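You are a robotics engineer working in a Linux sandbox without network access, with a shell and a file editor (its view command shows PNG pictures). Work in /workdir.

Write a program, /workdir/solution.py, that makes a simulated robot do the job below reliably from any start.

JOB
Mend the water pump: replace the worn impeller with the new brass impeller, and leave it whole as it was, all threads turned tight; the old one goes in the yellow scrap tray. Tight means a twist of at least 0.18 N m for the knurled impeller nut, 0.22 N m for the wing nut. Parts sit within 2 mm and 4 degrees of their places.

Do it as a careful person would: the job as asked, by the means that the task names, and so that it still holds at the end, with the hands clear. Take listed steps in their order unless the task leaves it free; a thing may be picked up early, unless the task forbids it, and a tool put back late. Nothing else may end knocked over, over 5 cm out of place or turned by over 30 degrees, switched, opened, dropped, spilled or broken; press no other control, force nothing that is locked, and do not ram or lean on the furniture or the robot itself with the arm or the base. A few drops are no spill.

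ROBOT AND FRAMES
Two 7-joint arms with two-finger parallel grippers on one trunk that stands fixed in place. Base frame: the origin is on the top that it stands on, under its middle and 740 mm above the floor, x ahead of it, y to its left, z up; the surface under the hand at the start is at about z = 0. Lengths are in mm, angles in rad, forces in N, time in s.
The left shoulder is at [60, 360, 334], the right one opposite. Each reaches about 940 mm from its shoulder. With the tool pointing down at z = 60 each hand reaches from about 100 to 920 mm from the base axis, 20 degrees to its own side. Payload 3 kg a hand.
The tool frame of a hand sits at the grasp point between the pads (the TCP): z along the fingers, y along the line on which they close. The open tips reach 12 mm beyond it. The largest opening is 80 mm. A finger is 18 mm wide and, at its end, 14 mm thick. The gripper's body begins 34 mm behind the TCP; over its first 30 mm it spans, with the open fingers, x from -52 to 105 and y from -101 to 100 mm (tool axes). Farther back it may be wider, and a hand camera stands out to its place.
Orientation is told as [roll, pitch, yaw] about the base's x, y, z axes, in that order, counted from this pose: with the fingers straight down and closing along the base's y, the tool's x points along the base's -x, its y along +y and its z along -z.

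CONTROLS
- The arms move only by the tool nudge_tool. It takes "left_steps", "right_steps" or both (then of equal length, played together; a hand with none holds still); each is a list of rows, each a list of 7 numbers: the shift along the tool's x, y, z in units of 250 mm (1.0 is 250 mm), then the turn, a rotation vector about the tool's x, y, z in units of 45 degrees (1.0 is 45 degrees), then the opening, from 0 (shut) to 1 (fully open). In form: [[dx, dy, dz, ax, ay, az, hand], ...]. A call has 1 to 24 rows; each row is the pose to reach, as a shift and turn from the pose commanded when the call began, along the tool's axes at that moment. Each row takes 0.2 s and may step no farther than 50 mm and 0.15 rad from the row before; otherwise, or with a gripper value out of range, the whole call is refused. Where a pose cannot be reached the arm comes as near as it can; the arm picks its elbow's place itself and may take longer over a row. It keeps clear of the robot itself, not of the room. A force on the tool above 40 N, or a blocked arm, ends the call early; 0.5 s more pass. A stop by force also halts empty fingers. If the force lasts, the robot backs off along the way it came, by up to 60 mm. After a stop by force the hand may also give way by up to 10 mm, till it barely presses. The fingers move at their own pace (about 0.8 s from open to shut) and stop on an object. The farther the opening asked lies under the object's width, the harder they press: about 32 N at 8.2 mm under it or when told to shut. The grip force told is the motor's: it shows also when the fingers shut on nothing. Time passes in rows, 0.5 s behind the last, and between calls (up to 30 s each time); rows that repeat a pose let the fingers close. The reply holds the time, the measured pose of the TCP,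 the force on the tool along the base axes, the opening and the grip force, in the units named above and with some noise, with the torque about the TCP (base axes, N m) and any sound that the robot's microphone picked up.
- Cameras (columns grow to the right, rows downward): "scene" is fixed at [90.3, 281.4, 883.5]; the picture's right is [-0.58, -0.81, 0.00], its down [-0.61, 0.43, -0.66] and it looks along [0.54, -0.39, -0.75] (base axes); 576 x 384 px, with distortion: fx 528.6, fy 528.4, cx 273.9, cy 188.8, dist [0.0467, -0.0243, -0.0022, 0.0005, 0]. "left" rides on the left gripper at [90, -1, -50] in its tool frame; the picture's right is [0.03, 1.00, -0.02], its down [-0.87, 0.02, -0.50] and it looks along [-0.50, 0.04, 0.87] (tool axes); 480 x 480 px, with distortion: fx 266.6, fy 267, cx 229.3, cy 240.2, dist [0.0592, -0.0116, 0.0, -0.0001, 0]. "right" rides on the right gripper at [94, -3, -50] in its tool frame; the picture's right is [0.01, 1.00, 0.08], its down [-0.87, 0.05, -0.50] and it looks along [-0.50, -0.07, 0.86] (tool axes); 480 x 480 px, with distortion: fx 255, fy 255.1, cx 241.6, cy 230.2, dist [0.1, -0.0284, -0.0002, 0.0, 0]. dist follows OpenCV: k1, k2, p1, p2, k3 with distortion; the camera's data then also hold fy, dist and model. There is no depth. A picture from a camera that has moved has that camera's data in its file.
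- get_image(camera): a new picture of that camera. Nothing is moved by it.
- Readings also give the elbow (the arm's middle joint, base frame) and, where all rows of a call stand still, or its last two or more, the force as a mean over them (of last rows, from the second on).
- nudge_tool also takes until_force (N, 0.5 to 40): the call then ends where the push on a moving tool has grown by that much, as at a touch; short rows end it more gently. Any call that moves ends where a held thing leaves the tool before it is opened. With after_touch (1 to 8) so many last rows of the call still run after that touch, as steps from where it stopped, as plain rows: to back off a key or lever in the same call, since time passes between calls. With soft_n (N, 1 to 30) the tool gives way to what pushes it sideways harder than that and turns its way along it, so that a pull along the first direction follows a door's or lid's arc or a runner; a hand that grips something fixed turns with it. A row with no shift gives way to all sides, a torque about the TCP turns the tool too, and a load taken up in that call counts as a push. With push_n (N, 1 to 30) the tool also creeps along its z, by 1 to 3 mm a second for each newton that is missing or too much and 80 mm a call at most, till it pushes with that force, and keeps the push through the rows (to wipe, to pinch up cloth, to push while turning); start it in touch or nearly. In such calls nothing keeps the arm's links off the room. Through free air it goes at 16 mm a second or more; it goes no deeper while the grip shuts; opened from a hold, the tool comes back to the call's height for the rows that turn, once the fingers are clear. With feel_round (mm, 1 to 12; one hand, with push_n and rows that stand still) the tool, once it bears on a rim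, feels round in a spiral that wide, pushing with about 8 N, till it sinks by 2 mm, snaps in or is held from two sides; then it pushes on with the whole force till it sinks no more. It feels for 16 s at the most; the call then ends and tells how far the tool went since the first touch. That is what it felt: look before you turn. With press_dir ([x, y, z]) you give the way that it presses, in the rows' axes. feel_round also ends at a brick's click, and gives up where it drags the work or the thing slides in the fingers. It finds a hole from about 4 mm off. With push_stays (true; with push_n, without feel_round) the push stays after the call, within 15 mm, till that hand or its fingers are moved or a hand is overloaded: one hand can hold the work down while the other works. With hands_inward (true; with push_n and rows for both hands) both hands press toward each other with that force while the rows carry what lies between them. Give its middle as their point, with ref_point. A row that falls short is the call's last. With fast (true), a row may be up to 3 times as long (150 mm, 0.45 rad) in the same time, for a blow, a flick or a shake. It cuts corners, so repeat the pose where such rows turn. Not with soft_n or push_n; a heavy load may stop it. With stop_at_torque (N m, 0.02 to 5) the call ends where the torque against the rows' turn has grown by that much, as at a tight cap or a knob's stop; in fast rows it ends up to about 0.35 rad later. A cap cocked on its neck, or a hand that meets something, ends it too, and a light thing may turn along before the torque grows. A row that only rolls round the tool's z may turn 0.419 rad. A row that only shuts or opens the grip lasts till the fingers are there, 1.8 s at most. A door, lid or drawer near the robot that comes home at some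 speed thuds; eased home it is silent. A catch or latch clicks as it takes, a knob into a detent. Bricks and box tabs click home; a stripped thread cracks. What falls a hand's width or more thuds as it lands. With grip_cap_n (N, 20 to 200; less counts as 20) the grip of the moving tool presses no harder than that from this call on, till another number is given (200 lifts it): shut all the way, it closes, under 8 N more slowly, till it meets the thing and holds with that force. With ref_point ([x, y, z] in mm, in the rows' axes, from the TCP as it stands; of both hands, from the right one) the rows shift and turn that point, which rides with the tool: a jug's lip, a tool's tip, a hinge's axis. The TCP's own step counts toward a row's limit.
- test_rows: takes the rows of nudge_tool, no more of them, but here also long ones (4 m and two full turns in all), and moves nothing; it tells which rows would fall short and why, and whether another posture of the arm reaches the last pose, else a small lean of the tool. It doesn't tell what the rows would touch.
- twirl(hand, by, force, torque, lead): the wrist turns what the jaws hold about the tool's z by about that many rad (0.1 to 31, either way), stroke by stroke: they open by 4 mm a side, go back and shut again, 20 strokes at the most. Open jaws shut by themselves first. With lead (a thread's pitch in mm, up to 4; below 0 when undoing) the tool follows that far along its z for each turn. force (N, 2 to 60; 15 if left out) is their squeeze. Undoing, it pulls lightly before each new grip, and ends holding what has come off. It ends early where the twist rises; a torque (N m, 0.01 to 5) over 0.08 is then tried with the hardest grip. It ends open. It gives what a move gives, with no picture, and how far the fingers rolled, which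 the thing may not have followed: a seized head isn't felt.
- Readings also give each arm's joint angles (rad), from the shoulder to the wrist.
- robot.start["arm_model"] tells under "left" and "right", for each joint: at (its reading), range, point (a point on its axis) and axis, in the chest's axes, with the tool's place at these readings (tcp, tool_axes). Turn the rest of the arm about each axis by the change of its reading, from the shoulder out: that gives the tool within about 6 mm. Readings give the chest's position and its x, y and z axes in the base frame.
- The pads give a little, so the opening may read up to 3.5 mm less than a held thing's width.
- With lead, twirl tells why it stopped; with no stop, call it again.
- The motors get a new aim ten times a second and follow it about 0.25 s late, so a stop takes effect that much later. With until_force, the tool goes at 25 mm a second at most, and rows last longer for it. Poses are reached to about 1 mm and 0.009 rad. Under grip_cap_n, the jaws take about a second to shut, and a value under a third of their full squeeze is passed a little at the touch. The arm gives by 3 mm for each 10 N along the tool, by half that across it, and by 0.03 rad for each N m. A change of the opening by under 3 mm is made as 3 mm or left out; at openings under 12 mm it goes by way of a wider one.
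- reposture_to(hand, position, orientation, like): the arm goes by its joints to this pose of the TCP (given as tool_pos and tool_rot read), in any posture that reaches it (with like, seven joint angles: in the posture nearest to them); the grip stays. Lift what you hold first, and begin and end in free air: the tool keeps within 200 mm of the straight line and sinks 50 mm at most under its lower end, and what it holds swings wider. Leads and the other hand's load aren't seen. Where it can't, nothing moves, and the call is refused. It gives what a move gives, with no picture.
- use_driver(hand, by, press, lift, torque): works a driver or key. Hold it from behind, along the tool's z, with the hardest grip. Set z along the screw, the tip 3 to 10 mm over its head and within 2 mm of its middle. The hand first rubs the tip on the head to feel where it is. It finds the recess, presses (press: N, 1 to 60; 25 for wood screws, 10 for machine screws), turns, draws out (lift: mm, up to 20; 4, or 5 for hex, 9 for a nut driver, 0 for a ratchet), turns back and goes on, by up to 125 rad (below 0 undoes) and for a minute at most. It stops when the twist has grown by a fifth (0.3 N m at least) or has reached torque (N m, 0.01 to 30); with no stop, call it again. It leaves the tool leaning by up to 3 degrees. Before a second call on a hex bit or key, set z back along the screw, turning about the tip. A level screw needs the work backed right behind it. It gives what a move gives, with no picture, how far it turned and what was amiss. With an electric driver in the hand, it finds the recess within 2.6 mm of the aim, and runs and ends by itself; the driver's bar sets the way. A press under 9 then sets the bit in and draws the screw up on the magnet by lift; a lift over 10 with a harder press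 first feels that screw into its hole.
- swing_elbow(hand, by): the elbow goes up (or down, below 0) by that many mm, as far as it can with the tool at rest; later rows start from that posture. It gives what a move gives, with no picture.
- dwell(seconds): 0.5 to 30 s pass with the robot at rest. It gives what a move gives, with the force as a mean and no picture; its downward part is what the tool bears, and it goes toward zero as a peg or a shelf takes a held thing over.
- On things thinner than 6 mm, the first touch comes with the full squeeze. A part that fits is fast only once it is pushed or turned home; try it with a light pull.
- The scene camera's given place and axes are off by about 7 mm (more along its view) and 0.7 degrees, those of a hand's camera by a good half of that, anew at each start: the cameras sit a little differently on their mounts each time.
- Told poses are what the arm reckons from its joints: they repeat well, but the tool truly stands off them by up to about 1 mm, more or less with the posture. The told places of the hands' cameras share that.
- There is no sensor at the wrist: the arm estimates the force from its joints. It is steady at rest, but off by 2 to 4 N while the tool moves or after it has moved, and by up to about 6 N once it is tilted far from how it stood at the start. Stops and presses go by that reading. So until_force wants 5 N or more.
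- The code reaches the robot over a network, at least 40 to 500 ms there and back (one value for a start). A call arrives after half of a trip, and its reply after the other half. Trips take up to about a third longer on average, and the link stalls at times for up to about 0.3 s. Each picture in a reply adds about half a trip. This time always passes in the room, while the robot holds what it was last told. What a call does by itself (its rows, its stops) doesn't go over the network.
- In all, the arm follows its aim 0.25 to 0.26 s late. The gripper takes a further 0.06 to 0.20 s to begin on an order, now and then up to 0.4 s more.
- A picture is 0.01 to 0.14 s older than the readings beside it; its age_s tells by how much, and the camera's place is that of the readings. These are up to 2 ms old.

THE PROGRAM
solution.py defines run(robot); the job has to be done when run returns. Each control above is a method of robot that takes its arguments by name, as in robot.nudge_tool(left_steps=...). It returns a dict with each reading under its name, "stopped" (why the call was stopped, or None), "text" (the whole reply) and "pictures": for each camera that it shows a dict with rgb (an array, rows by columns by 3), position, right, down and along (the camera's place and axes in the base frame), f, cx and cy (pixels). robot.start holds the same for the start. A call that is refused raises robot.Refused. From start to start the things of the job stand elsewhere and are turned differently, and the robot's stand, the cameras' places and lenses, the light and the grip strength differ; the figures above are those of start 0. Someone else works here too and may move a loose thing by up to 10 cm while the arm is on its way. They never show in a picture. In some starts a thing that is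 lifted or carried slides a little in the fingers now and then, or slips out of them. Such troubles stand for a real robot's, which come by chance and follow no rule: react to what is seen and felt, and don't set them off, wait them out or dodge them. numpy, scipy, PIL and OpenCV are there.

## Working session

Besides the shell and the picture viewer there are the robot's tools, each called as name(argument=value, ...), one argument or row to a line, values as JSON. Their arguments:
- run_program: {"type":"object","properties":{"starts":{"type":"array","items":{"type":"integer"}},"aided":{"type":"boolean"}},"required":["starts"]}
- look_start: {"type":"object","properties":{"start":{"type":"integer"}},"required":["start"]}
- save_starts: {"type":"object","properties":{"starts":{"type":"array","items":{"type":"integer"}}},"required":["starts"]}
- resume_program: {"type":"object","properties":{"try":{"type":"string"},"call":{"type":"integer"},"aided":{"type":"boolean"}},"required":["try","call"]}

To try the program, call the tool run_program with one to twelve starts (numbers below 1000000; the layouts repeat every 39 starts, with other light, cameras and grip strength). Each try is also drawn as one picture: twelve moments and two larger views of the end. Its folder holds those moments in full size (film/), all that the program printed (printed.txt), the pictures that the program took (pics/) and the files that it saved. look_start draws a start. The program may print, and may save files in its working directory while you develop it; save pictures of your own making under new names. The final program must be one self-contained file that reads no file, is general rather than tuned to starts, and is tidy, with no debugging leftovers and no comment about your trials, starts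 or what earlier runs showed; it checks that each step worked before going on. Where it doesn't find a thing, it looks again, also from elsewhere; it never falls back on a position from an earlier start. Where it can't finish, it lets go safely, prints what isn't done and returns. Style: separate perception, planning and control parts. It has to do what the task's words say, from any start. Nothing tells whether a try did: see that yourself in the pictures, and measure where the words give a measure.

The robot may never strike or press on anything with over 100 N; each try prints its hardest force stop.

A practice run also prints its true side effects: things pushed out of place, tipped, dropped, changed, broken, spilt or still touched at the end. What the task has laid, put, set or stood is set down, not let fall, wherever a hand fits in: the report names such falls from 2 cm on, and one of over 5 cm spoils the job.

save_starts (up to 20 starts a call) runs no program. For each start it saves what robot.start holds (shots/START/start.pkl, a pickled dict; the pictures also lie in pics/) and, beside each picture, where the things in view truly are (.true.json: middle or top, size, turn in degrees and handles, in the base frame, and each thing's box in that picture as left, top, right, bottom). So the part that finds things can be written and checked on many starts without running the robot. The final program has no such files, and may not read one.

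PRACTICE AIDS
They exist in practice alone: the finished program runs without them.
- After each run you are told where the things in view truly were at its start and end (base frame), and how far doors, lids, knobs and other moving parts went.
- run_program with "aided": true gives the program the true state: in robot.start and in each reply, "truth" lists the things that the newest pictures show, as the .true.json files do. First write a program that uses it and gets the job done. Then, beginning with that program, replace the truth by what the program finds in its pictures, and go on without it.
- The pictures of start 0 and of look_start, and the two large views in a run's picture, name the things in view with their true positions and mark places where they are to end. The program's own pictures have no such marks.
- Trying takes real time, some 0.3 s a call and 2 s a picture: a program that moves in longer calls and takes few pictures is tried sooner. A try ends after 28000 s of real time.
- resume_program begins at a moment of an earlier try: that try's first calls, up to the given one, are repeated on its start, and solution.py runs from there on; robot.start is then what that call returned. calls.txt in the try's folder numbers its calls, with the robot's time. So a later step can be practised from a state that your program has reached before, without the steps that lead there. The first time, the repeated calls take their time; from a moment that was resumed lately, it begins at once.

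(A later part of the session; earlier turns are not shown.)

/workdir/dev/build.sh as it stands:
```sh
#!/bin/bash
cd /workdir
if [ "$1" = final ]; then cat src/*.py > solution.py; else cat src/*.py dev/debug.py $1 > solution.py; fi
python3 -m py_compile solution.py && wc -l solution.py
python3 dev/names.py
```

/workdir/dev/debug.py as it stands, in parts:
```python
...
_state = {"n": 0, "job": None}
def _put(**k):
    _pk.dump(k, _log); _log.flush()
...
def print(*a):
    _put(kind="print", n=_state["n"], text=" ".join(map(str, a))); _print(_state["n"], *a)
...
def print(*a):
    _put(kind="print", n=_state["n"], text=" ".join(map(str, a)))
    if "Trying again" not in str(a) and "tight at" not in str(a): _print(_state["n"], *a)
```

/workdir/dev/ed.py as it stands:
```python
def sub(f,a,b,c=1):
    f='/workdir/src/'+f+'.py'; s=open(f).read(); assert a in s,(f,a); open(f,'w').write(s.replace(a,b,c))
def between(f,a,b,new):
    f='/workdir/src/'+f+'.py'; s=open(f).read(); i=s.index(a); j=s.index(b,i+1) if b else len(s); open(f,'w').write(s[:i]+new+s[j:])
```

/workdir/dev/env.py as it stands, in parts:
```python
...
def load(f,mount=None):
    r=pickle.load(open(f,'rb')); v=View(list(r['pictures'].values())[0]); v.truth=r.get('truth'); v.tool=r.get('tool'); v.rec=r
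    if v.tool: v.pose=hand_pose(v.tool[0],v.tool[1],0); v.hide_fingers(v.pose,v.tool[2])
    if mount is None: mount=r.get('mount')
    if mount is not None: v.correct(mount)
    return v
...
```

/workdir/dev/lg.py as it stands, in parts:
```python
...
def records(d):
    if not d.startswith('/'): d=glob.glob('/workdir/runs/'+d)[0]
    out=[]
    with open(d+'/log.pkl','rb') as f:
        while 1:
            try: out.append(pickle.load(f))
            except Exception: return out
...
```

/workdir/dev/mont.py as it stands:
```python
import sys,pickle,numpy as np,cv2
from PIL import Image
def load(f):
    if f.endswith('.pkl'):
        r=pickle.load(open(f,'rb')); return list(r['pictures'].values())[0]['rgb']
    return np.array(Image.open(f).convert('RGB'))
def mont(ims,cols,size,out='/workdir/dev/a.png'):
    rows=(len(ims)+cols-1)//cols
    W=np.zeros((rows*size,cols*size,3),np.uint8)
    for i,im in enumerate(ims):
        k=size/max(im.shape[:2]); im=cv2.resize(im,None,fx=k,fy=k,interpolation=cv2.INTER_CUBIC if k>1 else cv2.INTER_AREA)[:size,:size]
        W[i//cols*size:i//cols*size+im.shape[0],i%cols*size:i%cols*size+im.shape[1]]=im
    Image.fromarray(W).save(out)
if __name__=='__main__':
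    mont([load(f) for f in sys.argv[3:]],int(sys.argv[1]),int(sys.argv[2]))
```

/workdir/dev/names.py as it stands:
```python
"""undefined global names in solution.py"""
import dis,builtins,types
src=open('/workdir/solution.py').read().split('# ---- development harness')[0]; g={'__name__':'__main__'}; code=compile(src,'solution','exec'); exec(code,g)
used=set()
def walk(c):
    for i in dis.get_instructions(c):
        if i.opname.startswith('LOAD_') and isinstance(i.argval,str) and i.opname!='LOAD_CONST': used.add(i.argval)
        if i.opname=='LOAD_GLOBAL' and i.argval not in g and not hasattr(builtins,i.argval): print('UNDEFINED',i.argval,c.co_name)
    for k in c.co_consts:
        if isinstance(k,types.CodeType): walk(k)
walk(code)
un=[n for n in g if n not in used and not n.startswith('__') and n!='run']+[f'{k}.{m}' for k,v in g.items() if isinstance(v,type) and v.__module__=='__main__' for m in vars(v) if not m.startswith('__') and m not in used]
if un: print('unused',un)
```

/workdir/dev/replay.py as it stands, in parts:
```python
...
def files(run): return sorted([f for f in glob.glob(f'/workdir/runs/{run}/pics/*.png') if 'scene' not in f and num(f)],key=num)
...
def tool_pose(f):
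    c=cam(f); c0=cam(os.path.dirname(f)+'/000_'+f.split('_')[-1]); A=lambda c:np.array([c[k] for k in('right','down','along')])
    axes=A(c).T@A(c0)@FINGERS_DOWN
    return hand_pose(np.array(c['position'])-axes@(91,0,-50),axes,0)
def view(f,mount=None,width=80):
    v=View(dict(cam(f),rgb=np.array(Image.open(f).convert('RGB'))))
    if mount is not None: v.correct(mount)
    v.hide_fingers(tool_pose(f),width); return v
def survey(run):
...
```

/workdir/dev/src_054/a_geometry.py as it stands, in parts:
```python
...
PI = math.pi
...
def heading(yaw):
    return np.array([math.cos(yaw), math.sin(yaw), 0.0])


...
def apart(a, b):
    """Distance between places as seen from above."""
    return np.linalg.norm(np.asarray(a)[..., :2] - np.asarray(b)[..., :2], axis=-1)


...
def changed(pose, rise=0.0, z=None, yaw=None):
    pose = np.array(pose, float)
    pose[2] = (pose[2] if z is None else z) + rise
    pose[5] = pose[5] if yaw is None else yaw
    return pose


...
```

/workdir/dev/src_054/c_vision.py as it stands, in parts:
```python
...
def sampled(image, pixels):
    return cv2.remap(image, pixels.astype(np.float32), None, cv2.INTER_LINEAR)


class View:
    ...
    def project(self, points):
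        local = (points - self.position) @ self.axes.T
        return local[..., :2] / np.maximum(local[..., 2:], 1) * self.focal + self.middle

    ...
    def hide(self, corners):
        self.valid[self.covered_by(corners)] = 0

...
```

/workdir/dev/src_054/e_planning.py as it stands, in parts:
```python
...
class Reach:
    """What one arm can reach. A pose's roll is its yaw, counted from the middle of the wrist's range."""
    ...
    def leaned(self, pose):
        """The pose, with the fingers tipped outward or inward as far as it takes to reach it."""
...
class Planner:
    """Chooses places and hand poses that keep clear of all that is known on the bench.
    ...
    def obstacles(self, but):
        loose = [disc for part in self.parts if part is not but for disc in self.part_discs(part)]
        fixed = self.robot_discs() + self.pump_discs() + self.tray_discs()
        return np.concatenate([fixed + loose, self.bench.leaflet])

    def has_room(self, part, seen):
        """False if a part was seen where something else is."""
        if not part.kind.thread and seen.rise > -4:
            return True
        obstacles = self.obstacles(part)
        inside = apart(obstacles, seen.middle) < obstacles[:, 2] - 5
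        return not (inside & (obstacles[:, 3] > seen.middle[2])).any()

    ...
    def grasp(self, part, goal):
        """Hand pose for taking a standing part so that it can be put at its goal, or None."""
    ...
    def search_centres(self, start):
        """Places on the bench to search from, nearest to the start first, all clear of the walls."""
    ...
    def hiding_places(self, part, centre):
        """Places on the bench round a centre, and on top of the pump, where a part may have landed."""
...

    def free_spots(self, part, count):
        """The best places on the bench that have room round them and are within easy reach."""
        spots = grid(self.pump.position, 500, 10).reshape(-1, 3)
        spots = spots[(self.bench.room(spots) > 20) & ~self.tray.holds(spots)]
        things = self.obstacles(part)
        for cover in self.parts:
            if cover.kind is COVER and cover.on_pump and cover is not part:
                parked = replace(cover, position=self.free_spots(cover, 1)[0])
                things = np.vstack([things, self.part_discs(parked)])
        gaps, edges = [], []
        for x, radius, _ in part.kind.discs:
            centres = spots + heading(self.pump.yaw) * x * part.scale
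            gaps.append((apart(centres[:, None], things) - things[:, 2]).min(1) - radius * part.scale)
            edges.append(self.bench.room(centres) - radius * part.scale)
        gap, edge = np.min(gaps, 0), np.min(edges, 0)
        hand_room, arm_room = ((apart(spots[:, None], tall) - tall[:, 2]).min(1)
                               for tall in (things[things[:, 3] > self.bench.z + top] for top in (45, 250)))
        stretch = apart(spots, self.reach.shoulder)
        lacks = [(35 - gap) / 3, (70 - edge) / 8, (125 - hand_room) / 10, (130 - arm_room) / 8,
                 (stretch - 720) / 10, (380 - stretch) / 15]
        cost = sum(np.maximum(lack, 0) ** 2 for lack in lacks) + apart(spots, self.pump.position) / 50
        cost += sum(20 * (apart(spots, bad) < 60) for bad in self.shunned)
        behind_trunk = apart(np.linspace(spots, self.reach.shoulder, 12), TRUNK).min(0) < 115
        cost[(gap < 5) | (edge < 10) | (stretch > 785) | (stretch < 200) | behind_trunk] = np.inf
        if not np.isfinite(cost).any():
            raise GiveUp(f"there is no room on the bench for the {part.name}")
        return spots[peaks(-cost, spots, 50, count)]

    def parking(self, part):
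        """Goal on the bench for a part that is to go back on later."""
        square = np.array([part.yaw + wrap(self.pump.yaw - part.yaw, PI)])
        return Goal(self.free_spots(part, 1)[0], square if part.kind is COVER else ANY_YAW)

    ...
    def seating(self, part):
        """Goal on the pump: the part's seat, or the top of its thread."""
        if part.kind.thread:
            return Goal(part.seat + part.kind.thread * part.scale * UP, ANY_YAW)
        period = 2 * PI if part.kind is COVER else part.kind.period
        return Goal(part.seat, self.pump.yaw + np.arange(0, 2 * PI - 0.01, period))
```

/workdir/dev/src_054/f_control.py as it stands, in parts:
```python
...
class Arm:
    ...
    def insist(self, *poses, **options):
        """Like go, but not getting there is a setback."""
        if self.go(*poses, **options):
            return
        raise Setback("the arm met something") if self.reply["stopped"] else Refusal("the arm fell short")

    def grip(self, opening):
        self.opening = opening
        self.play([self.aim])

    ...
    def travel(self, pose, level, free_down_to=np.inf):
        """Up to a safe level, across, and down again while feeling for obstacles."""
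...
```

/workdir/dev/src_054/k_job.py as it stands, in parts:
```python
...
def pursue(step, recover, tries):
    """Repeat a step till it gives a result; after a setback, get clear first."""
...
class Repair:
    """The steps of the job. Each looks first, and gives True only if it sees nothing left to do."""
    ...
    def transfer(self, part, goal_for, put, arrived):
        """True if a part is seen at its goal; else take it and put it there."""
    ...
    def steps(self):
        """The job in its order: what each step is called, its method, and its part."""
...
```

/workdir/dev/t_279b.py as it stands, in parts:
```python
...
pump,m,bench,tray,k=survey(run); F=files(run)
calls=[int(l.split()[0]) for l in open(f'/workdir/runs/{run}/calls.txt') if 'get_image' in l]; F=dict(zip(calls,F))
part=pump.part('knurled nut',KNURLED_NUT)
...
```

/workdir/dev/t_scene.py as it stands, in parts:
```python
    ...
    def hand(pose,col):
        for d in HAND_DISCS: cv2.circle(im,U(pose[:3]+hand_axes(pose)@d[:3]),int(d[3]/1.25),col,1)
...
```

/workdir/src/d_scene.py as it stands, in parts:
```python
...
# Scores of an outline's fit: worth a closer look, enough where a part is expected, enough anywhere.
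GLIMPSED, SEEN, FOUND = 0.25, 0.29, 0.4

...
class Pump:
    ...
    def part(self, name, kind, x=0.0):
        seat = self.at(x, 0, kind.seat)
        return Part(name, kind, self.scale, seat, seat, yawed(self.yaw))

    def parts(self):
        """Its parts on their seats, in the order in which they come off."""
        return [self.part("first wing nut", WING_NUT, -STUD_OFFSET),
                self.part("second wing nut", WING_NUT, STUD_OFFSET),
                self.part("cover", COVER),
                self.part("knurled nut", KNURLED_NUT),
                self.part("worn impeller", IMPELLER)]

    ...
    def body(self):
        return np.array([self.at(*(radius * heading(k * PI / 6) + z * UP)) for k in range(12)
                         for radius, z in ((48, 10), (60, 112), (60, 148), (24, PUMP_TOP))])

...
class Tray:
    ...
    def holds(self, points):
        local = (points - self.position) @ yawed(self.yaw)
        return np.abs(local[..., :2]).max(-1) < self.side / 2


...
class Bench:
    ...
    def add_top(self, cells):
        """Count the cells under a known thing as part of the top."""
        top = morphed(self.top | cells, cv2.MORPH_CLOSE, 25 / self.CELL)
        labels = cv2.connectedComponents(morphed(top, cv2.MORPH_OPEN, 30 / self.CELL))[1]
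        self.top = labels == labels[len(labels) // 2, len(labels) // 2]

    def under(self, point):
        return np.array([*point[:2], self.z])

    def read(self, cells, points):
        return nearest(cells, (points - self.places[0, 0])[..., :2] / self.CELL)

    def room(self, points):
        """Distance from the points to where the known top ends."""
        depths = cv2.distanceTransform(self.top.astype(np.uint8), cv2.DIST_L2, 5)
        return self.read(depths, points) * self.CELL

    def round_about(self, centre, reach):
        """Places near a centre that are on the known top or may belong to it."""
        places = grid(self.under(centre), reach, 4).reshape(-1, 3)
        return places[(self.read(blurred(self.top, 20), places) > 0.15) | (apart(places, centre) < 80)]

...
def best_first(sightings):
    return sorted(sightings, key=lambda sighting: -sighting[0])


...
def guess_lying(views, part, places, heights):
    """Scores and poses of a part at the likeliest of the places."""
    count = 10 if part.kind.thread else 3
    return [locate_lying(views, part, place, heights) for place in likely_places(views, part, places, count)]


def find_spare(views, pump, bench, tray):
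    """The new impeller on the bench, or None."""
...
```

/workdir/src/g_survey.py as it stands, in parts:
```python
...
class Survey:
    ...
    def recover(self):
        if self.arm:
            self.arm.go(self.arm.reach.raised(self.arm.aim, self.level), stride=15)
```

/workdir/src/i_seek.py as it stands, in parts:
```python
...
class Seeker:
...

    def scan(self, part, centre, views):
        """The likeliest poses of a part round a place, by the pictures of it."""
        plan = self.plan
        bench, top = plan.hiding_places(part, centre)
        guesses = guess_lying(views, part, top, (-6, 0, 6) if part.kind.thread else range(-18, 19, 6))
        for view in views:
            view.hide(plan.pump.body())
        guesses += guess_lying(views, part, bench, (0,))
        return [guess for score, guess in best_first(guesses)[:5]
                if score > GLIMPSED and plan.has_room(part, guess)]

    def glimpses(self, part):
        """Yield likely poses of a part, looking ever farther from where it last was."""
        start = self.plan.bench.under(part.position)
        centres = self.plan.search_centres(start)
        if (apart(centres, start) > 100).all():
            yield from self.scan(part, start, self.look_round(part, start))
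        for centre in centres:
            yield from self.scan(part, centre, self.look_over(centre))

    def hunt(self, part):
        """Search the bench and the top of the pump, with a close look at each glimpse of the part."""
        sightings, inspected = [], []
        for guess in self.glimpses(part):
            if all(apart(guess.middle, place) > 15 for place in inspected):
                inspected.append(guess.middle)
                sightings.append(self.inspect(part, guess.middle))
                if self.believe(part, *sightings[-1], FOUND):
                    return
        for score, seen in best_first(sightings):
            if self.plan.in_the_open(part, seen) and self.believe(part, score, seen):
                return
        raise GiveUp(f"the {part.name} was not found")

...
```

```bash
cd /workdir/dev; cat > t_289.py <<'E'
from replay import *
from mont import mont
run='058_start289'
pump,m,bench,tray,k=survey(run); F=files(run)
C=[l.split() for l in open(f'/workdir/runs/{run}/calls.txt')]
calls=[int(c[0]) for c in C if c[3]=='get_image']; F=dict(zip(calls,F))
for n in calls:
    if 735<n<870: print(n,tool_pose(F[n])[:3].round().astype(int).tolist(),end='; ')
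V=[view(f,m) for f in files(run)[k:k+6]]
im=np.median([sampled((np.exp(v.tone)-25),v.project(bench.places)) for v in V],0).clip(0,255).astype(np.uint8)
cv2.drawContours(im,cv2.findContours(bench.top.astype(np.uint8),cv2.RETR_LIST,cv2.CHAIN_APPROX_NONE)[0],-1,(0,255,0),1)
px=lambda p:tuple(((np.array(p[:2])-bench.places[0,0,:2])/bench.CELL).astype(int).tolist())
for x in range(200,1001,200): cv2.putText(im,str(x),px((x,300)),0,.35,(255,255,255))
for y in range(-600,201,200): cv2.putText(im,str(y),px((1000,y)),0,.35,(255,255,255))
mont([im],1,700)
E
python t_289.py; cat slips2.py
```

```text
747 [600, 14, 267]; 749 [607, -13, 266]; 751 [633, -8, 266]; 753 [632, 19, 266]; 755 [614, 19, 156]; 760 [650, 41, 80]; 764 [650, -1, 156]; 783 [398, -2, 266]; 785 [411, -27, 266]; 787 [436, -17, 266]; 789 [430, 9, 266]; 793 [401, -13, 78]; 798 [432, 14, 78]; 803 [440, -27, 78]; 819 [405, 8, 266]; 821 [417, -16, 266]; 823 [443, -6, 266]; 825 [436, 21, 266]; 829 [393, -38, 79]; 834 [425, -12, 79]; 839 [432, -53, 79]; 856 [406, -22, 267]; 858 [418, -46, 266]; 860 [443, -37, 266]; 862 [437, -11, 266]; 865 [403, -240, 170]; 869 [443, -229, 141]; from env import *
from lg import NAMES
for d in sorted(sum([glob.glob('/workdir/runs/'+p) for p in sys.argv[1:]],[])):
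    try: R=records(d)
    except Exception: continue
    C=[r for r in R if r["kind"]=="call"]
    for i,r in enumerate(C):
        if r['held'] and 'recover' not in r['stack'] and 'left the tool' in str(r['rep'].get('stopped')):
            s=r['side']; p=np.array(r['rep'][s+'_tool_pos'])
            t=None
            for q in C[i+3:i+12]:
                ts=[t for t in q['rep'].get('truth',[]) if t['name']==NAMES[r['held']]]
                if NAMES[r['held']]=='wing nut':
                    old=[t['centre'] for t in C[i-1]['rep'].get('truth',[]) if t['name']=='wing nut']
                    ts=[t for t in ts if t['centre'] not in old]
                if ts: t=ts[0]
            print(d[-11:],r['n'],r['held'][-9:],r['stack'][1],r['stack'][-1],'z %d'%p[2], t and 'went %d z %d tilt %d'%(apart(t['centre'],p),t['centre'][2],t['tilt']))
```

View /workdir/dev/a.png

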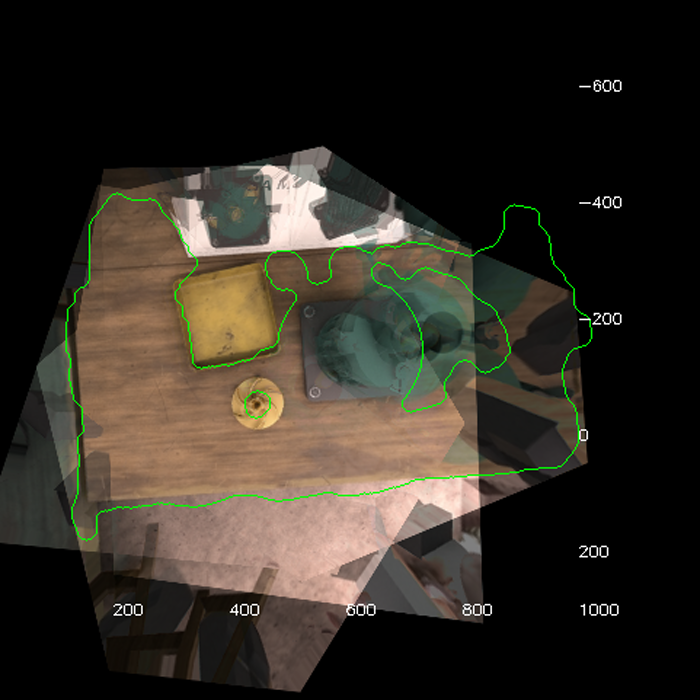

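```bash
cd /workdir/dev; cmp ../solution.py final_058.py && echo same; python slips2.py '03*' '04[0-79]*' '053*' '056*' 2>&1 | sed 's/^..._\?start//; s/ tilt.*//' | awk '{$2="";print}' | sort -k2,3 | tr '\n' ';' | cut -c1-4500; echo; awk '$1>=736 && $1<=856' ../runs/058_start289/calls.txt | awk '{printf "%s:%.1f%s ", $1,$2-p,substr($4,1,1); p=$2}'
```

```text
same
126  cover fit travel z 142 went 2 z 15;22  cover fit travel z 119 went 6 z 16;27  cover fit travel z 119 went 4 z 14;33  cover fit travel z 123 went 3 z 16;76  cover fit travel z 251 went 16 z 23;14  cover park cross z 264 went 53 z 24;26  cover park take z 222 went 0 z 176;38  cover park take z 231 went 0 z 166;33  impeller fit travel z 128 went 18 z 6;/033_start6  impeller scrap travel z 236 went 0 z 146;13  impeller scrap take z 199 went 1 z 144;31  impeller scrap take z 195 went 1 z 145;38  impeller scrap travel z 227 went 0 z 142;/033_start6  urled nut park travel z 81 went 2 z 2;/043_start6  urled nut park travel z 98 went 17 z 2;101  urled nut park cross z 244 went 54 z 4;14  urled nut park cross z 244 went 25 z 9;17  urled nut fit travel z 113 went 70 z 8;21  urled nut park travel z 232 went 33 z 146;24  urled nut park travel z 47 went 1 z 4;26  urled nut park take z 209 went 0 z 183;30  urled nut fit travel z 107 went 56 z 11;38  urled nut fit travel z 144 went 0 z 8;66  urled nut fit travel z 167 went 3 z 0;76  urled nut park travel z 89 went 18 z 8;/043_start6  wing nut park travel z 258 went 38 z -1;/043_start6  wing nut park travel z 97 went 52 z -1;12  wing nut park travel z 27 went 0 z 4;126  wing nut park cross z 227 went 0 z 1;126  wing nut park swing_to z 227 went 0 z 1;13  wing nut park lower z 7 went 31 z 2;13  wing nut park travel z 98 went 9 z -2;14  wing nut fit swing_to z 244 went 0 z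 9;149  wing nut park travel z 212 went 0 z 2;209  wing nut park travel z 73 went 0 z 9;26  wing nut park travel z 239 went 0 z 179;27  wing nut park travel z 115 went 2 z 0;30  wing nut park travel z 237 went 47 z 9;33  wing nut park reach_to z 29 went 12 z 0;38  wing nut fit travel z 152 went 682 z -735;38  wing nut fit travel z 208 went 91 z 6;38  wing nut park travel z 139 went 47 z 8;38  wing nut park travel z 146 went 23 z 5;66  wing nut park cross z 213 went 1 z 0;

736:1541.2n 737:1.0n 738:1.0n 739:1.5n 740:1.8n 741:2.6n 742:1.0n 743:1.2n 744:1.0n 745:1.9n 746:5.1r 747:0.3g 748:3.3r 749:0.4g 750:3.2r 751:0.2g 752:3.1r 753:0.4g 754:36.1n 755:0.4g 756:1.7n 757:3.8r 758:2.5n 759:1.0n 760:0.3g 761:2.4n 762:3.8r 763:2.0n 764:0.3g 765:5.7n 766:3.2r 767:1.2n 768:2.6n 769:2.5n 770:5.3n 771:1.7n 772:2.0n 773:4.7n 774:1.8r 775:2.6n 776:3.2n 777:3.4n 778:3.5n 779:1.2n 780:1.6n 781:2.6n 782:2.6r 783:0.3g 784:3.2r 785:0.3g 786:3.2r 787:0.3g 788:3.1r 789:0.3g 790:31.4r 791:2.4n 792:1.1n 793:0.3g 794:2.4n 795:3.8r 796:2.4n 797:1.1n 798:0.3g 799:2.4n 800:3.8r 801:2.4n 802:1.1n 803:0.3g 804:6.3n 805:6.3r 806:1.6n 807:2.6n 808:2.4n 809:5.5n 810:1.9n 811:1.8n 812:4.8n 813:3.5r 814:1.0n 815:1.2n 816:1.0n 817:1.6n 818:4.2r 819:0.4g 820:3.2r 821:0.3g 822:3.2r 823:0.4g 824:3.1r 825:0.3g 826:31.5r 827:2.4n 828:1.1n 829:0.2g 830:2.4n 831:3.9r 832:2.4n 833:1.0n 834:0.3g 835:2.4n 836:3.7r 837:2.4n 838:1.0n 839:0.3g 840:6.1n 841:3.1r 842:1.0n 843:2.4n 844:2.6n 845:5.3n 846:1.4n 847:1.9n 848:4.8n 849:1.6r 850:1.0n 851:1.3n 852:1.0n 853:1.6n 854:3.8r 855:1.3n 856:0.3g 
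```

```bash
cd /workdir/dev; cp -r ../src src_058; python - <<'E'
from ed import *
between('i_seek','    def scan(self','    def hunt(self','''    def scan(self, part, centre, views):
        """Possible poses of a part round a place, by the pictures of it; the likeliest come first."""
        plan = self.plan
        bench, top = plan.hiding_places(part, centre)
        guesses = guess_lying(views, part, top, (-6, 0, 6) if part.kind.thread else range(-18, 19, 6))
        for view in views:
            view.hide(plan.pump.body())
        guesses += guess_lying(views, part, bench, (0,))
        odds = [(score - apart(guess.position, part.position) / 1000, guess) for score, guess in guesses
                if score > GLIMPSED and plan.has_room(part, guess)]
        return [guess for _, guess in best_first(odds)]

    def glimpses(self, part):
        """Yield likely poses of a part, ever farther from where it last was, and then the doubtful ones."""
        start, doubtful = self.plan.bench.under(part.position), []
        looks = [(centre, self.look_over) for centre in self.plan.search_centres(start)]
        if all(apart(centre, start) > 100 for centre, _ in looks):
            looks.insert(0, (start, self.look_round))
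        for centre, look in looks:
            guesses = self.scan(part, centre, look(centre))
            yield from guesses[:4]
            doubtful += guesses[4:]
        yield from sorted(doubtful, key=lambda guess: apart(guess.position, start))[:30]

''')
sub('d_scene','GLIMPSED, SEEN, FOUND = 0.25, 0.29, 0.4','GLIMPSED, SEEN, FOUND = 0.2, 0.29, 0.4')
E
cat x_drop.py
```

```text
def _exp(self):
    st=self.arm.robot.start
    rng=np.random.default_rng(int(abs(st['left_tool_pos'][0])*10)+int(st['pictures']['left']['f']*100))
    done=set(); carry=Hand.carry
    def dropping(self,goal,clear):
        part=self.held
        if part.name in done: return carry(self,goal,clear)
        done.add(part.name); arm=self.arm
        share=rng.choice([rng.uniform(0,.15),rng.uniform(.15,1),rng.uniform(.8,1)]) if part.kind.thread else rng.choice([rng.uniform(0,.04),rng.uniform(.6,1)])
        p=changed(arm.aim,z=self.plan.level+max(0,self.hold.position[2]-25)); p[:2]+=share*(goal.position[:2]-p[:2])
        if share>.6 and part.kind.thread: p[3:5]=rng.normal(size=2)*.15
        arm.travel(arm.reach.leaned(p),p[2])
        arm.grip(arm.width+8); _print(part.name[:6],'drop at %.2f'%share,end=' ')
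        raise Setback('dropped')
    Hand.carry=dropping
    for _,m,part in self.steps()[:5]:
        try: pursue(partial(m,part),self.hand.recover,tries=10); _print('ok',end='; ')
        except GiveUp as e:
            print('  FAIL',e); self.hand.recover()
            if part.kind is COVER: return
    self.seeker.look(self.plan.pump.position,420,0,0.5)
Repair.run=_exp
```

```bash
cd /workdir; cat > dev/x_drop2.py <<'E'

def _exp(self):
    st=self.arm.robot.start; arm,plan,hand=self.arm,self.plan,self.hand
    rng=np.random.default_rng(int(abs(st['left_tool_pos'][0])*10)+int(st['pictures']['left']['f']*100))
    for _,m,part in self.steps()[:5]: pursue(partial(m,part),hand.recover,tries=20)
    nuts=[p for p in plan.parts if p.kind.thread]; done=[]
    def _drop(goal):
        part=hand.held; p=changed(arm.aim,z=plan.level)
        if rng.random()<.65: p[2]=plan.bench.z+rng.uniform(80,240); arm.insist(arm.reach.leaned(p),stride=25)
        else: p[:2]+=rng.uniform(0,.7)*(goal.position[:2]-p[:2]); arm.travel(arm.reach.leaned(p),p[2])
        arm.grip(arm.width+6); done.append(1)
        _put(kind='drop',n=_state['n'],name=part.name,pose=arm.pose); hand.recover()
    for k in range(4):
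        for part in list(nuts):
            try:
                done.clear()
                pursue(lambda: self.transfer(part,plan.seating,_drop,lambda p:False) or done,hand.recover,tries=8)
                pursue(partial(self.park,part),hand.recover,tries=12)
                _put(kind='outcome',n=_state['n'],name=part.name,text='ok')
            except GiveUp as e:
                _put(kind='outcome',n=_state['n'],name=part.name,text=str(e)); print('FAIL',e); hand.recover(); nuts.remove(part)
Repair.run=_exp
E
dev/build.sh dev/x_drop2.py
```

```text
2154 solution.py
```

run_program(
  starts=[279,289,278,281,285,255,257,272],
  aided=true,
)

```text
start 279: the program ran to its end; ended at 2960 s after 1348 calls; force stops 0; side effects: wp nut was dropped, not set down; picture: runs/059_start279/film.png
truly, at the start (base frame, mm): new brass impeller middle [457.0, 12.0, 7.0], turned 57.0 degrees; pump inlet cover middle [705.0, -71.0, 172.0], turned -173.0 degrees; knurled impeller nut middle [705.0, -71.0, 173.0], turned 7.0 degrees; wing nut middle [781.0, -62.0, 170.0], turned -42.0 degrees; wing nut middle [630.0, -80.0, 168.0], turned -173.0 degrees; pan top [418.0, -178.0, -4.0], turned -173.0 degrees
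truly, at the end (base frame, mm): new brass impeller middle [457.0, 12.0, 7.0], turned 57.0 degrees; pump inlet cover middle [417.0, -352.0, 18.0], turned -173.0 degrees; knurled impeller nut middle [546.0, -181.0, 2.0], turned 136.0 degrees; wing nut middle [556.0, 48.0, 3.0], turned 31.0 degrees; wing nut middle [366.0, -41.0, 3.0], turned -90.0 degrees; worn impeller middle [416.0, -179.0, 11.0], turned 171.0 degrees; pan top [418.0, -178.0, -4.0], turned -173.0 degrees; yellow scrap tray middle [418.0, -178.0, 6.0], turned -173.0 degrees; leaflet middle [813.0, -331.0, 130.0], turned -168.0 degrees

start 289: the program ran to its end; ended at 3332 s after 1386 calls; force stops 0; side effects: none; picture: runs/059_start289/film.png
truly, at the start (base frame, mm): new brass impeller middle [449.0, -65.0, 14.0], turned 99.0 degrees; pump inlet cover middle [607.0, -156.0, 174.0], turned 176.0 degrees; knurled impeller nut middle [607.0, -156.0, 174.0], turned 150.0 degrees; wing nut middle [680.0, -161.0, 171.0], turned -78.0 degrees; wing nut middle [534.0, -151.0, 171.0], turned 31.0 degrees; pan top [400.0, -207.0, 3.0], turned 168.0 degrees; leaflet middle [549.0, -431.0, 142.0], turned 176.0 degrees
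truly, at the end (base frame, mm): new brass impeller middle [449.0, -65.0, 14.0], turned 99.0 degrees; pump inlet cover middle [287.0, -37.0, 24.0], turned 176.0 degrees; knurled impeller nut middle [668.0, 4.0, 9.0], turned -9.0 degrees; wing nut middle [584.0, 25.0, 10.0], turned -68.0 degrees; wing nut middle [528.0, 4.0, 10.0], turned 75.0 degrees; worn impeller middle [401.0, -209.0, 17.0], turned -120.0 degrees; pan top [400.0, -207.0, 3.0], turned 168.0 degrees; yellow scrap tray middle [400.0, -207.0, 13.0], turned 168.0 degrees; leaflet middle [549.0, -431.0, 142.0], turned 176.0 degrees

start 278: the program ran to its end; ended at 1029 s after 500 calls; force stops 0; side effects: none; picture: runs/059_start278/film.png
truly, at the start (base frame, mm): new brass impeller middle [562.0, 323.0, 11.0], turned 83.0 degrees; pump inlet cover middle [757.0, 337.0, 172.0], turned -145.0 degrees; knurled impeller nut middle [757.0, 337.0, 172.0], turned -145.0 degrees; wing nut middle [818.0, 380.0, 169.0], turned 118.0 degrees; wing nut middle [696.0, 295.0, 168.0], turned -145.0 degrees; pan top [574.0, 99.0, 0.0], turned -127.0 degrees
truly, at the end (base frame, mm): new brass impeller middle [562.0, 323.0, 11.0], turned 83.0 degrees; pump inlet cover middle [427.0, 227.0, 22.0], turned -146.0 degrees; knurled impeller nut middle [598.0, 408.0, 6.0], turned 171.0 degrees; wing nut middle [747.0, 518.0, 7.0], turned -30.0 degrees; wing nut middle [681.0, 182.0, 7.0], turned 135.0 degrees; worn impeller middle [575.0, 97.0, 14.0], turned 180.0 degrees; pan top [574.0, 99.0, 0.0], turned -127.0 degrees; yellow scrap tray middle [574.0, 99.0, 11.0], turned -127.0 degrees; leaflet middle [924.0, 170.0, 120.0], turned -154.0 degrees
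500 CRASH TypeError("Seeker.look_round() missing 1 required positional argument: 'place'") ['transfer:1998', 'find:1819', 'hunt:1802', 'glimpses:1794']

start 281: the program ran to its end; ended at 3001 s after 1179 calls; force stops 0; side effects: none; picture: runs/059_start281/film.png
truly, at the start (base frame, mm): new brass impeller middle [471.0, 48.0, 11.0], turned -100.0 degrees; pump inlet cover middle [739.0, -4.0, 169.0], turned -170.0 degrees; knurled impeller nut middle [739.0, -4.0, 170.0], turned -100.0 degrees; wing nut middle [811.0, 9.0, 166.0], turned 138.0 degrees; wing nut middle [667.0, -17.0, 167.0], turned 91.0 degrees; pan top [552.0, -94.0, 0.0], turned -176.0 degrees; leaflet middle [793.0, -279.0, 137.0], turned -171.0 degrees
truly, at the end (base frame, mm): new brass impeller middle [469.0, 48.0, 11.0], turned -97.0 degrees; pump inlet cover middle [359.0, -44.0, 21.0], turned -170.0 degrees; knurled impeller nut middle [588.0, -141.0, 11.0], turned -145.0 degrees; wing nut middle [589.0, 106.0, 7.0], turned -90.0 degrees; wing nut middle [769.0, 166.0, 7.0], turned -60.0 degrees; worn impeller middle [553.0, -95.0, 15.0], turned 150.0 degrees; pan top [552.0, -94.0, 0.0], turned -176.0 degrees; yellow scrap tray middle [552.0, -94.0, 12.0], turned -176.0 degrees; leaflet middle [793.0, -279.0, 137.0], turned -171.0 degrees
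752 FAIL the hand cannot get at the knurled nut

start 285: the program ran to its end; ended at 4071 s after 1788 calls; force stops 0; side effects: wp nut was dropped, not set down; picture: runs/059_start285/film.png
truly, at the start (base frame, mm): new brass impeller middle [420.0, -165.0, 7.0], turned 85.0 degrees; pump inlet cover middle [615.0, -292.0, 158.0], turned 172.0 degrees; knurled impeller nut middle [615.0, -292.0, 157.0], turned 172.0 degrees; wing nut middle [683.0, -302.0, 155.0], turned 25.0 degrees; wing nut middle [546.0, -283.0, 154.0], turned 172.0 degrees; pan top [320.0, -337.0, -2.0], turned -178.0 degrees; leaflet middle [569.0, -562.0, 132.0], turned 175.0 degrees
truly, at the end (base frame, mm): new brass impeller middle [420.0, -165.0, 7.0], turned 85.0 degrees; pump inlet cover middle [786.0, -193.0, 17.0], turned 173.0 degrees; knurled impeller nut middle [445.0, -352.0, 3.0], turned -39.0 degrees; wing nut middle [346.0, -103.0, 4.0], turned -75.0 degrees; wing nut middle [515.0, -143.0, 4.0], turned 0.0 degrees; worn impeller middle [337.0, -336.0, 11.0], turned 150.0 degrees; pan top [320.0, -337.0, -2.0], turned -178.0 degrees; yellow scrap tray middle [320.0, -337.0, 9.0], turned -178.0 degrees; leaflet middle [568.0, -563.0, 132.0], turned 175.0 degrees

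start 255: the program ran to its end; ended at 3812 s after 1736 calls; force stops 0; side effects: wp wing1 on the floor; wp nut was dropped, not set down; picture: runs/059_start255/film.png
truly, at the start (base frame, mm): new brass impeller middle [648.0, -46.0, 14.0], turned 137.0 degrees; pump inlet cover middle [677.0, -209.0, 168.0], turned 178.0 degrees; knurled impeller nut middle [677.0, -209.0, 168.0], turned 178.0 degrees; wing nut middle [749.0, -211.0, 164.0], turned 178.0 degrees; wing nut middle [606.0, -207.0, 164.0], turned 178.0 degrees; pan top [438.0, -142.0, 4.0], turned 106.0 degrees; leaflet middle [561.0, -420.0, 143.0], turned 177.0 degrees; yellow scrap tray middle [438.0, -142.0, 15.0], turned 106.0 degrees
truly, at the end (base frame, mm): new brass impeller middle [648.0, -46.0, 14.0], turned 137.0 degrees; pump inlet cover middle [287.0, -28.0, 24.0], turned 178.0 degrees; knurled impeller nut middle [428.0, -28.0, 10.0], turned -128.0 degrees; wing nut middle [547.0, -68.0, 10.0], turned 30.0 degrees; wing nut middle [1070.0, 733.0, -730.0], turned 62.0 degrees; worn impeller middle [439.0, -143.0, 18.0], turned 180.0 degrees; pan top [438.0, -142.0, 4.0], turned 106.0 degrees; yellow scrap tray middle [438.0, -142.0, 15.0], turned 106.0 degrees; leaflet middle [561.0, -420.0, 143.0], turned 177.0 degrees
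1487 FAIL the first wing nut was not found

start 257: the program ran to its end; ended at 3651 s after 1641 calls; force stops 0; side effects: none; picture: runs/059_start257/film.png
truly, at the start (base frame, mm): new brass impeller middle [577.0, 289.0, 3.0], turned 83.0 degrees; pump inlet cover middle [768.0, 231.0, 152.0], turned -150.0 degrees; knurled impeller nut middle [768.0, 231.0, 151.0], turned -150.0 degrees; wing nut middle [827.0, 265.0, 149.0], turned -95.0 degrees; wing nut middle [709.0, 197.0, 149.0], turned -161.0 degrees; pan top [616.0, 116.0, -6.0], turned -65.0 degrees
truly, at the end (base frame, mm): new brass impeller middle [577.0, 289.0, 3.0], turned 83.0 degrees; pump inlet cover middle [418.0, 162.0, 14.0], turned -150.0 degrees; knurled impeller nut middle [507.0, 42.0, 0.0], turned -98.0 degrees; wing nut middle [660.0, 345.0, 0.0], turned -106.0 degrees; worn impeller middle [616.0, 116.0, 7.0], turned -105.0 degrees; pan top [616.0, 117.0, -6.0], turned -65.0 degrees; yellow scrap tray middle [616.0, 117.0, 5.0], turned -65.0 degrees; leaflet middle [777.0, -49.0, 133.0], turned -147.0 degrees

start 272: the program ran to its end; ended at 2408 s after 1171 calls; force stops 0; side effects: none; picture: runs/059_start272/film.png
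truly, at the start (base frame, mm): new brass impeller middle [388.0, -126.0, 12.0], turned -49.0 degrees; pump inlet cover middle [643.0, -246.0, 166.0], turned 175.0 degrees; knurled impeller nut middle [643.0, -246.0, 166.0], turned -73.0 degrees; wing nut middle [713.0, -252.0, 162.0], turned -69.0 degrees; wing nut middle [572.0, -240.0, 163.0], turned 141.0 degrees; pan top [336.0, -287.0, 2.0], turned 173.0 degrees
truly, at the end (base frame, mm): new brass impeller middle [387.0, -126.0, 12.0], turned -47.0 degrees; pump inlet cover middle [532.0, -86.0, 22.0], turned 175.0 degrees; knurled impeller nut middle [414.0, -119.0, 16.0], turned -135.0 degrees; wing nut middle [965.0, -125.0, 8.0], turned -179.0 degrees; wing nut middle [323.0, -57.0, 8.0], turned 130.0 degrees; worn impeller middle [357.0, -282.0, 16.0], turned 150.0 degrees; pan top [336.0, -287.0, 2.0], turned 173.0 degrees; leaflet middle [698.0, -473.0, 132.0], turned 162.0 degrees; yellow scrap tray middle [336.0, -287.0, 12.0], turned 173.0 degrees
1023 FAIL the second wing nut was not found
1171 CRASH TypeError("Seeker.look_round() missing 1 required positional argument: 'place'") ['transfer:1998', 'find:1819', 'hunt:1802', 'glimpses:1794']
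```

```bash
cd /workdir/dev; python - <<'E'
from ed import *
sub('i_seek','looks.insert(0, (start, self.look_round))','looks.insert(0, (start, partial(self.look_round, part)))')
E
./build.sh final; cat > drops2.py <<'E'
from lg import *
ap=lambda a,b:np.linalg.norm(np.array(a)[:2]-np.array(b)[:2])
for d in sorted(glob.glob('/workdir/runs/'+sys.argv[1])):
    R=records(d); out=[]; cur=None
    L=[t for r in R if r['kind']=='call' for t in r['rep'].get('truth',[]) if t['name']=='leaflet']
    for r in R:
        if r['kind']=='drop': cur=dict(r,insp=0,seen=None,takes=0,prints=[])
        elif cur and r['kind']=='see' and r['name']=='locate_lying' and r['stack'][-1]=='inspect':
            if not cur['takes']: cur['insp']+=1; cur['seen']=r['result']
        elif cur and r['kind']=='call' and r['stack'][-2:]==['seize','grip']: cur['takes']+=1
        elif cur and r['kind']=='print': cur['prints'].append(r['text'][17:34])
        elif r['kind']=='outcome' and cur:
            out.append(f"{cur['name'][0]}@{cur['n']} z{cur['pose'][2]:.0f} d{ap(cur['seen'][1]['position'],cur['pose']):.0f} i{cur['insp']} t{cur['takes']}"+(' '+str(cur['prints']) if cur['prints'] else '')+('' if r['text']=='ok' else ' FAIL')); cur=None
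    print(d[-3:],'; '.join(out),'| leaflet',L and (round(ap(L[0]['centre'],L[-1]['centre'])),round(L[-1]['yaw']-L[0]['yaw'])))
E
python drops2.py '059*'
```

```text
2072 solution.py
255 f@550 z109 d0 i1 t1; s@613 z178 d0 i1 t1; k@671 z150 d0 i1 t1; f@733 z232 d46 i1 t2; s@874 z152 d0 i1 t1; k@937 z159 d0 i1 t1; f@999 z232 d1 i1 t1 ['the part slipped ', 'the hand cannot g', 'the hand cannot g'] FAIL; s@1501 z130 d0 i1 t1; k@1563 z185 d1 i1 t1; s@1624 z93 d0 i1 t1; k@1689 z138 d0 i1 t1 | leaflet (0, 0)
257 f@575 z141 d104 i1 t2 ['the part slipped ']; s@667 z162 d1 i1 t1; k@730 z96 d1 i1 t1; f@788 z116 d0 i1 t1; s@852 z123 d0 i1 t1; k@912 z216 d55 i1 t2; f@1027 z91 d0 i1 t1; s@1092 z215 d0 i1 t1; k@1152 z215 d138 i1 t1; f@1231 z73 d0 i1 t1; s@1389 z214 d19 i1 t5 ['the fingers misse', 'the part slipped ']; k@1590 z103 d13 i1 t1 | leaflet (0, 0)
272 f@448 z185 d0 i1 t1; s@511 z183 d1 i1 t1; k@569 z222 d71 i1 t1; f@650 z231 d0 i1 t1; s@712 z231 d544 i21 t0 FAIL | leaflet (0, 0)
278  | leaflet (0, 0)
279 f@490 z160 d1 i1 t1; s@551 z159 d1 i1 t1; k@641 z227 d1 i1 t1; f@705 z81 d2 i1 t1; s@766 z78 d1 i1 t1; k@826 z133 d6 i1 t1; f@928 z238 d1 i1 t1; s@1003 z90 d1 i1 t2 ['the part slipped ']; k@1105 z76 d0 i1 t1; f@1170 z135 d2 i1 t1; s@1235 z238 d0 i1 t1; k@1297 z150 d0 i1 t1 | leaflet (0, 0)
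281 f@392 z118 d19 i1 t2; s@510 z176 d1 i1 t1; k@574 z234 d49 i12 t0 ['the hand cannot g', 'the hand cannot g', 'the hand cannot g', 'the hand cannot g', 'the hand cannot g', 'the hand cannot g', 'the hand cannot g', 'the hand cannot g', 'the hand cannot g', 'the hand cannot g', 'the hand cannot g', 'the hand cannot g'] FAIL; f@767 z90 d54 i1 t2 ['the part slipped ']; s@888 z129 d0 i1 t1; f@950 z230 d3 i1 t1; s@1014 z202 d130 i1 t1; f@1074 z181 d1 i1 t1; s@1132 z114 d0 i1 t1 | leaflet (0, 0)
285 f@435 z112 d0 i1 t1; s@523 z221 d0 i1 t1; k@587 z166 d1 i1 t1; f@646 z143 d0 i1 t1; s@710 z142 d0 i1 t1; k@775 z220 d24 i1 t3; f@920 z116 d1 i1 t1; s@982 z221 d78 i3 t3; k@1554 z221 d1 i1 t1; f@1614 z122 d1 i1 t1; s@1678 z126 d0 i1 t1; k@1742 z191 d1 i1 t1 | leaflet (1, 0)
289 f@446 z239 d0 i1 t1; s@505 z224 d0 i1 t2 ['the part slipped ']; k@597 z108 d0 i1 t1; f@658 z130 d0 i1 t1; s@716 z102 d0 i1 t1; k@773 z113 d1 i1 t1; f@835 z238 d1 i1 t1; s@895 z200 d0 i1 t1; k@952 z167 d1 i1 t1; f@1013 z118 d0 i1 t1; s@1189 z239 d65 i1 t3 ['the part slipped ']; k@1333 z234 d0 i1 t1 | leaflet (0, 0)
```

```bash
cd /workdir/dev; python drops2.py '059*' | grep -o '@' | wc -l; python lg.py 059_start255 1030 1140 | grep -v "PIC\|swing_to\|look" | cut -c1-210 | grep -n "left the\|PRINT\|SEE inspect\|seize\|HELD" | head -16; echo; python lg.py 059_start272 709 712 | cut -c1-170; python lg.py 059_start281 572 574 | cut -c1-170; python - <<'E'
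from lg import *
for run,n0,n1 in(('059_start255',1030,1200),('059_start272',712,800)):
    last=None
    for r in records(run):
        if r['kind']=='call' and n0<r['n']<n1:
            T=[(np.round(t['centre']).astype(int).tolist(),round(t['tilt'])) for t in r['rep'].get('truth',[]) if t['name']=='wing nut']
            if T!=last and len(T)==2: print(run[-3:],r['n'],T); last=T
E
```

```text
73
1:1030 t2195 pursue/recover/grip [502.3 -21.7 232.4] -0.007 -0.016 1.258 F[ 2.  1. -1.] Mz-0.07 w0.0 g31 HELD [ 50.4 -72.2 222.1] tilt 0 heard: thud, thud
14:1052 SEE inspect standing first wing nut 0.13 [458.  -65.9   2.9] rise -150.4 err [-100.    23.1    3.5] dyaw -21.0 tilt 0/0
15:1052 SEE inspect lying first wing nut 0.24 [492.4 -68.7  21.8] rise -131.5 err [-73.6  16.1   6.3] dyaw 81.2 tilt 121/0
16:1064 SEE inspect standing first wing nut 0.16 [378.3 -88.   -1.1] rise -154.4 err [-179.7    1.    -0.5] dyaw -19.2 tilt 0/0
17:1064 SEE inspect lying first wing nut 0.24 [376.2 -98.4   9.9] rise -143.4 err [-184.7    0.8    0.1] dyaw -20.6 tilt 89/0
18:1079 SEE inspect standing first wing nut 0.17 [359.7 -32.4  -1.1] rise -154.4 err [-198.3   56.6   -0.5] dyaw 8.5 tilt 0/0
19:1079 SEE inspect lying first wing nut 0.24 [365.2 -28.6  15.4] rise -137.9 err [-201.5   59.4   -0.6] dyaw 59.6 tilt 124/0
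40:1099 SEE inspect on_seat first wing nut 0.08 [ 606.1 -206.3  167.7] rise 14.4 err [  48.1 -117.3  168.3] dyaw -77.9 tilt 0/0
41:1099 SEE inspect lying first wing nut 0.32 [ 703.  -167.6  150.6] rise -2.7 err [140.3 -88.  142. ] dyaw -66.0 tilt 83/0
42:1111 SEE inspect on_seat first wing nut 0.07 [ 605.8 -206.3  158.3] rise 5.0 err [  47.8 -117.3  158.9] dyaw -28.3 tilt 0/0
43:1111 SEE inspect lying first wing nut 0.29 [ 638.9 -186.8  154.4] rise 1.1 err [ 89.7 -98.8 138.5] dyaw 47.1 tilt 124/0
54:1131 SEE inspect standing first wing nut 0.21 [ 503.6 -197.1   -1. ] rise -154.3 err [ -54.4 -108.1   -0.4] dyaw -11.9 tilt 0/0
55:1131 SEE inspect lying first wing nut 0.31 [ 521.  -186.6   21.9] rise -131.4 err [-45.7 -93.6   7.3] dyaw 26.7 tilt 115/0

709 t1356 pursue/take/seize [733.1 -94.5  22. ] 0.005 0.162 1.574 F[0. 3. 2.] Mz-0.13 w16.0 g39 HELD [0.5 0.1 6.2] tilt 0 
710 t1358 pursue/travel [733.7 -94.7 230.6] 0.007 0.162 1.574 F[-0.  1.  0.] Mz-0.18 w16.0 g39 HELD [1.4 0.7 5.9] tilt 0 
711 t1359 pursue/travel/cross [ 723.1 -181.2  231.1] 0.005 0.160 1.575 F[ 3.  1. -1.] Mz-0.11 w16.0 g39 HELD [0.8 0.1 6.3] tilt 0 
712 t1360 pursue/grip [ 723.4 -181.4  230.9] 0.005 0.162 1.573 F[2. 2. 0.] Mz-0.08 w22.1 g0 HELD [ -90.9 -244.8  208.8] tilt 8 heard: thud
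572 t1401 cross/swing_to/reposture [ 429.6 -173.9  234.4] -0.002 0.002 -2.822 F[-0. -0.  1.] Mz-0.01 w24.7 g31 HELD [ 0.7 -0.7  5.4] tilt 0 
573 t1403 pursue/travel/cross [ 552.1 -107.   233.5] -0.002 -0.003 -2.622 F[-0. -1.  0.] Mz0.14 w24.7 g31 HELD [ 0.4 -0.9  5.5] tilt 0 
574 t1404 pursue/grip [ 551.8 -107.1  233.5] -0.002 -0.002 -2.623 F[ 0. -0.  1.] Mz0.12 w30.7 g0 HELD [ 15.6  47.  222.4] tilt 3 heard: thud
255 1031 [([558, -89, 10], 0), ([842, 724, -704], 78)]
255 1032 [([558, -89, 10], 0), ([1065, 739, -725], 35)]
255 1033 [([558, -89, 10], 0), ([1070, 733, -730], 0)]
272 713 [([965, -125, 8], 0), ([323, -57, 8], 0)]
```

```bash
cd /workdir/dev; cat > t_park.py <<'E'
import os; os.environ['OMP_NUM_THREADS']=os.environ['OPENBLAS_NUM_THREADS']='1'
from replay import *
from lg import records
from multiprocessing import Pool
cv2.setNumThreads(1)
with open('/workdir/runs/059_start278/log.pkl','rb') as f: START=pickle.load(f)['rep']
def planner(run):
    pump,m,bench,tray,k=survey(run); F=files(run); c=f'/tmp/spare_{run}.pkl'
    if not os.path.exists(c): pickle.dump(find_spare([view(f,m) for f in F[k:k+6]],pump,bench,tray),open(c,'wb'))
    sp=pickle.load(open(c,'rb')); reach=Reach(START,F[k].split('_')[-1][:-4]); reach.wall_side=heading(pump.yaw-PI/2)
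    bench.add_top(tray.holds(bench.places)|(apart(bench.places,sp.position)<50))
    return Planner(reach,pump,bench,tray,[*pump.parts(),sp])
def one(run):
    plan=planner(run); out=[]
    for part in plan.parts[:4]:
        g=plan.parking(part); ok=plan.grasp(part,g) is not None; part.position=g.position
        st=np.arange(0,400,10); d=(plan.bench.read(plan.bench.top,g.position-st[:,None]*plan.reach.wall_side)*st).max()
        ob=plan.obstacles(part); gap=(apart(ob,g.position)-ob[:,2]); tall=gap[ob[:,3]>plan.bench.z+45].min()
        if part.kind.thread: out.append((int(run[-3:])%39,d,plan.bench.room(g.position),gap.min()-part.kind.radius*part.scale,tall,apart(g.position,plan.reach.shoulder),apart(g.position,plan.pump.position),plan.tray.holds(np.linspace(g.position,plan.pump.position,20)).any(),ok))
    return out
if __name__=='__main__':
    runs=[d.split('/')[-1] for p in('048','050','051','052') for d in sorted(glob.glob(f'/workdir/runs/{p}_*'))]
    with Pool(2) as p: A=np.array(sum(p.map(one,runs,1),[]),float)
    print('mean risk %.3f'%np.mean(.38*np.exp(-A[:,1]/57)),'over tray %.2f'%A[:,7].mean(),'no grasp',A[A[:,8]==0,0])
    for j,n in enumerate(['depth','room','gap','tall','stretch','from pump'],1): print(' ',n,np.percentile(A[:,j],[0,10,25,50,75,90,100]).round())
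E
timeout 280 python t_park.py; python - <<'E'
from ed import *
sub('d_scene','''    def round_about(self''','''    def depth(self, points, way):
        """How far the known top goes on from the points in a direction."""
        steps = np.arange(0, 400, 10)
        return (self.read(self.top, points[:, None] + steps[:, None] * way) * steps).max(1)

    def round_about(self''')
sub('e_planning','''    def free_spots(self''','''    def risk_of_loss(self, spots):
        """Cost of spots where a nut that slips may bounce off the bench's open edge or fall into the tray."""
        depth = self.bench.depth(spots, -self.reach.wall_side)
        over_tray = self.tray.holds(np.linspace(spots, self.pump.position, 20)).any(0)
        return 50 * np.exp(-depth / 60) + 4 * over_tray

    def free_spots(self''')
sub('e_planning','''        behind_trunk = apart''','''        if part.kind.thread:
            cost += self.risk_of_loss(spots)
        behind_trunk = apart''')
E
timeout 280 python t_park.py
```

```text
mean risk 0.071 over tray 0.09 no grasp []
  depth [ 60.  66.  70.  80. 200. 290. 390.]
  room [ 60.  70.  77.  85. 104. 134. 206.]
  gap [ 29.  33.  34.  37.  45.  57. 101.]
  tall [ 87. 101. 109. 116. 124. 195. 257.]
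  stretch [319. 391. 496. 571. 660. 723. 750.]
  from pump [152. 169. 172. 184. 248. 334. 479.]
mean risk 0.037 over tray 0.10 no grasp []
  depth [ 60.  80.  90. 180. 290. 330. 390.]
  room [ 64.  76.  82.  97. 124. 156. 206.]
  gap [ 24.  30.  33.  35.  39.  48. 108.]
  tall [ 79.  95. 104. 113. 125. 209. 280.]
  stretch [319. 376. 436. 534. 634. 719. 741.]
  from pump [152. 165. 172. 190. 332. 391. 483.]
```

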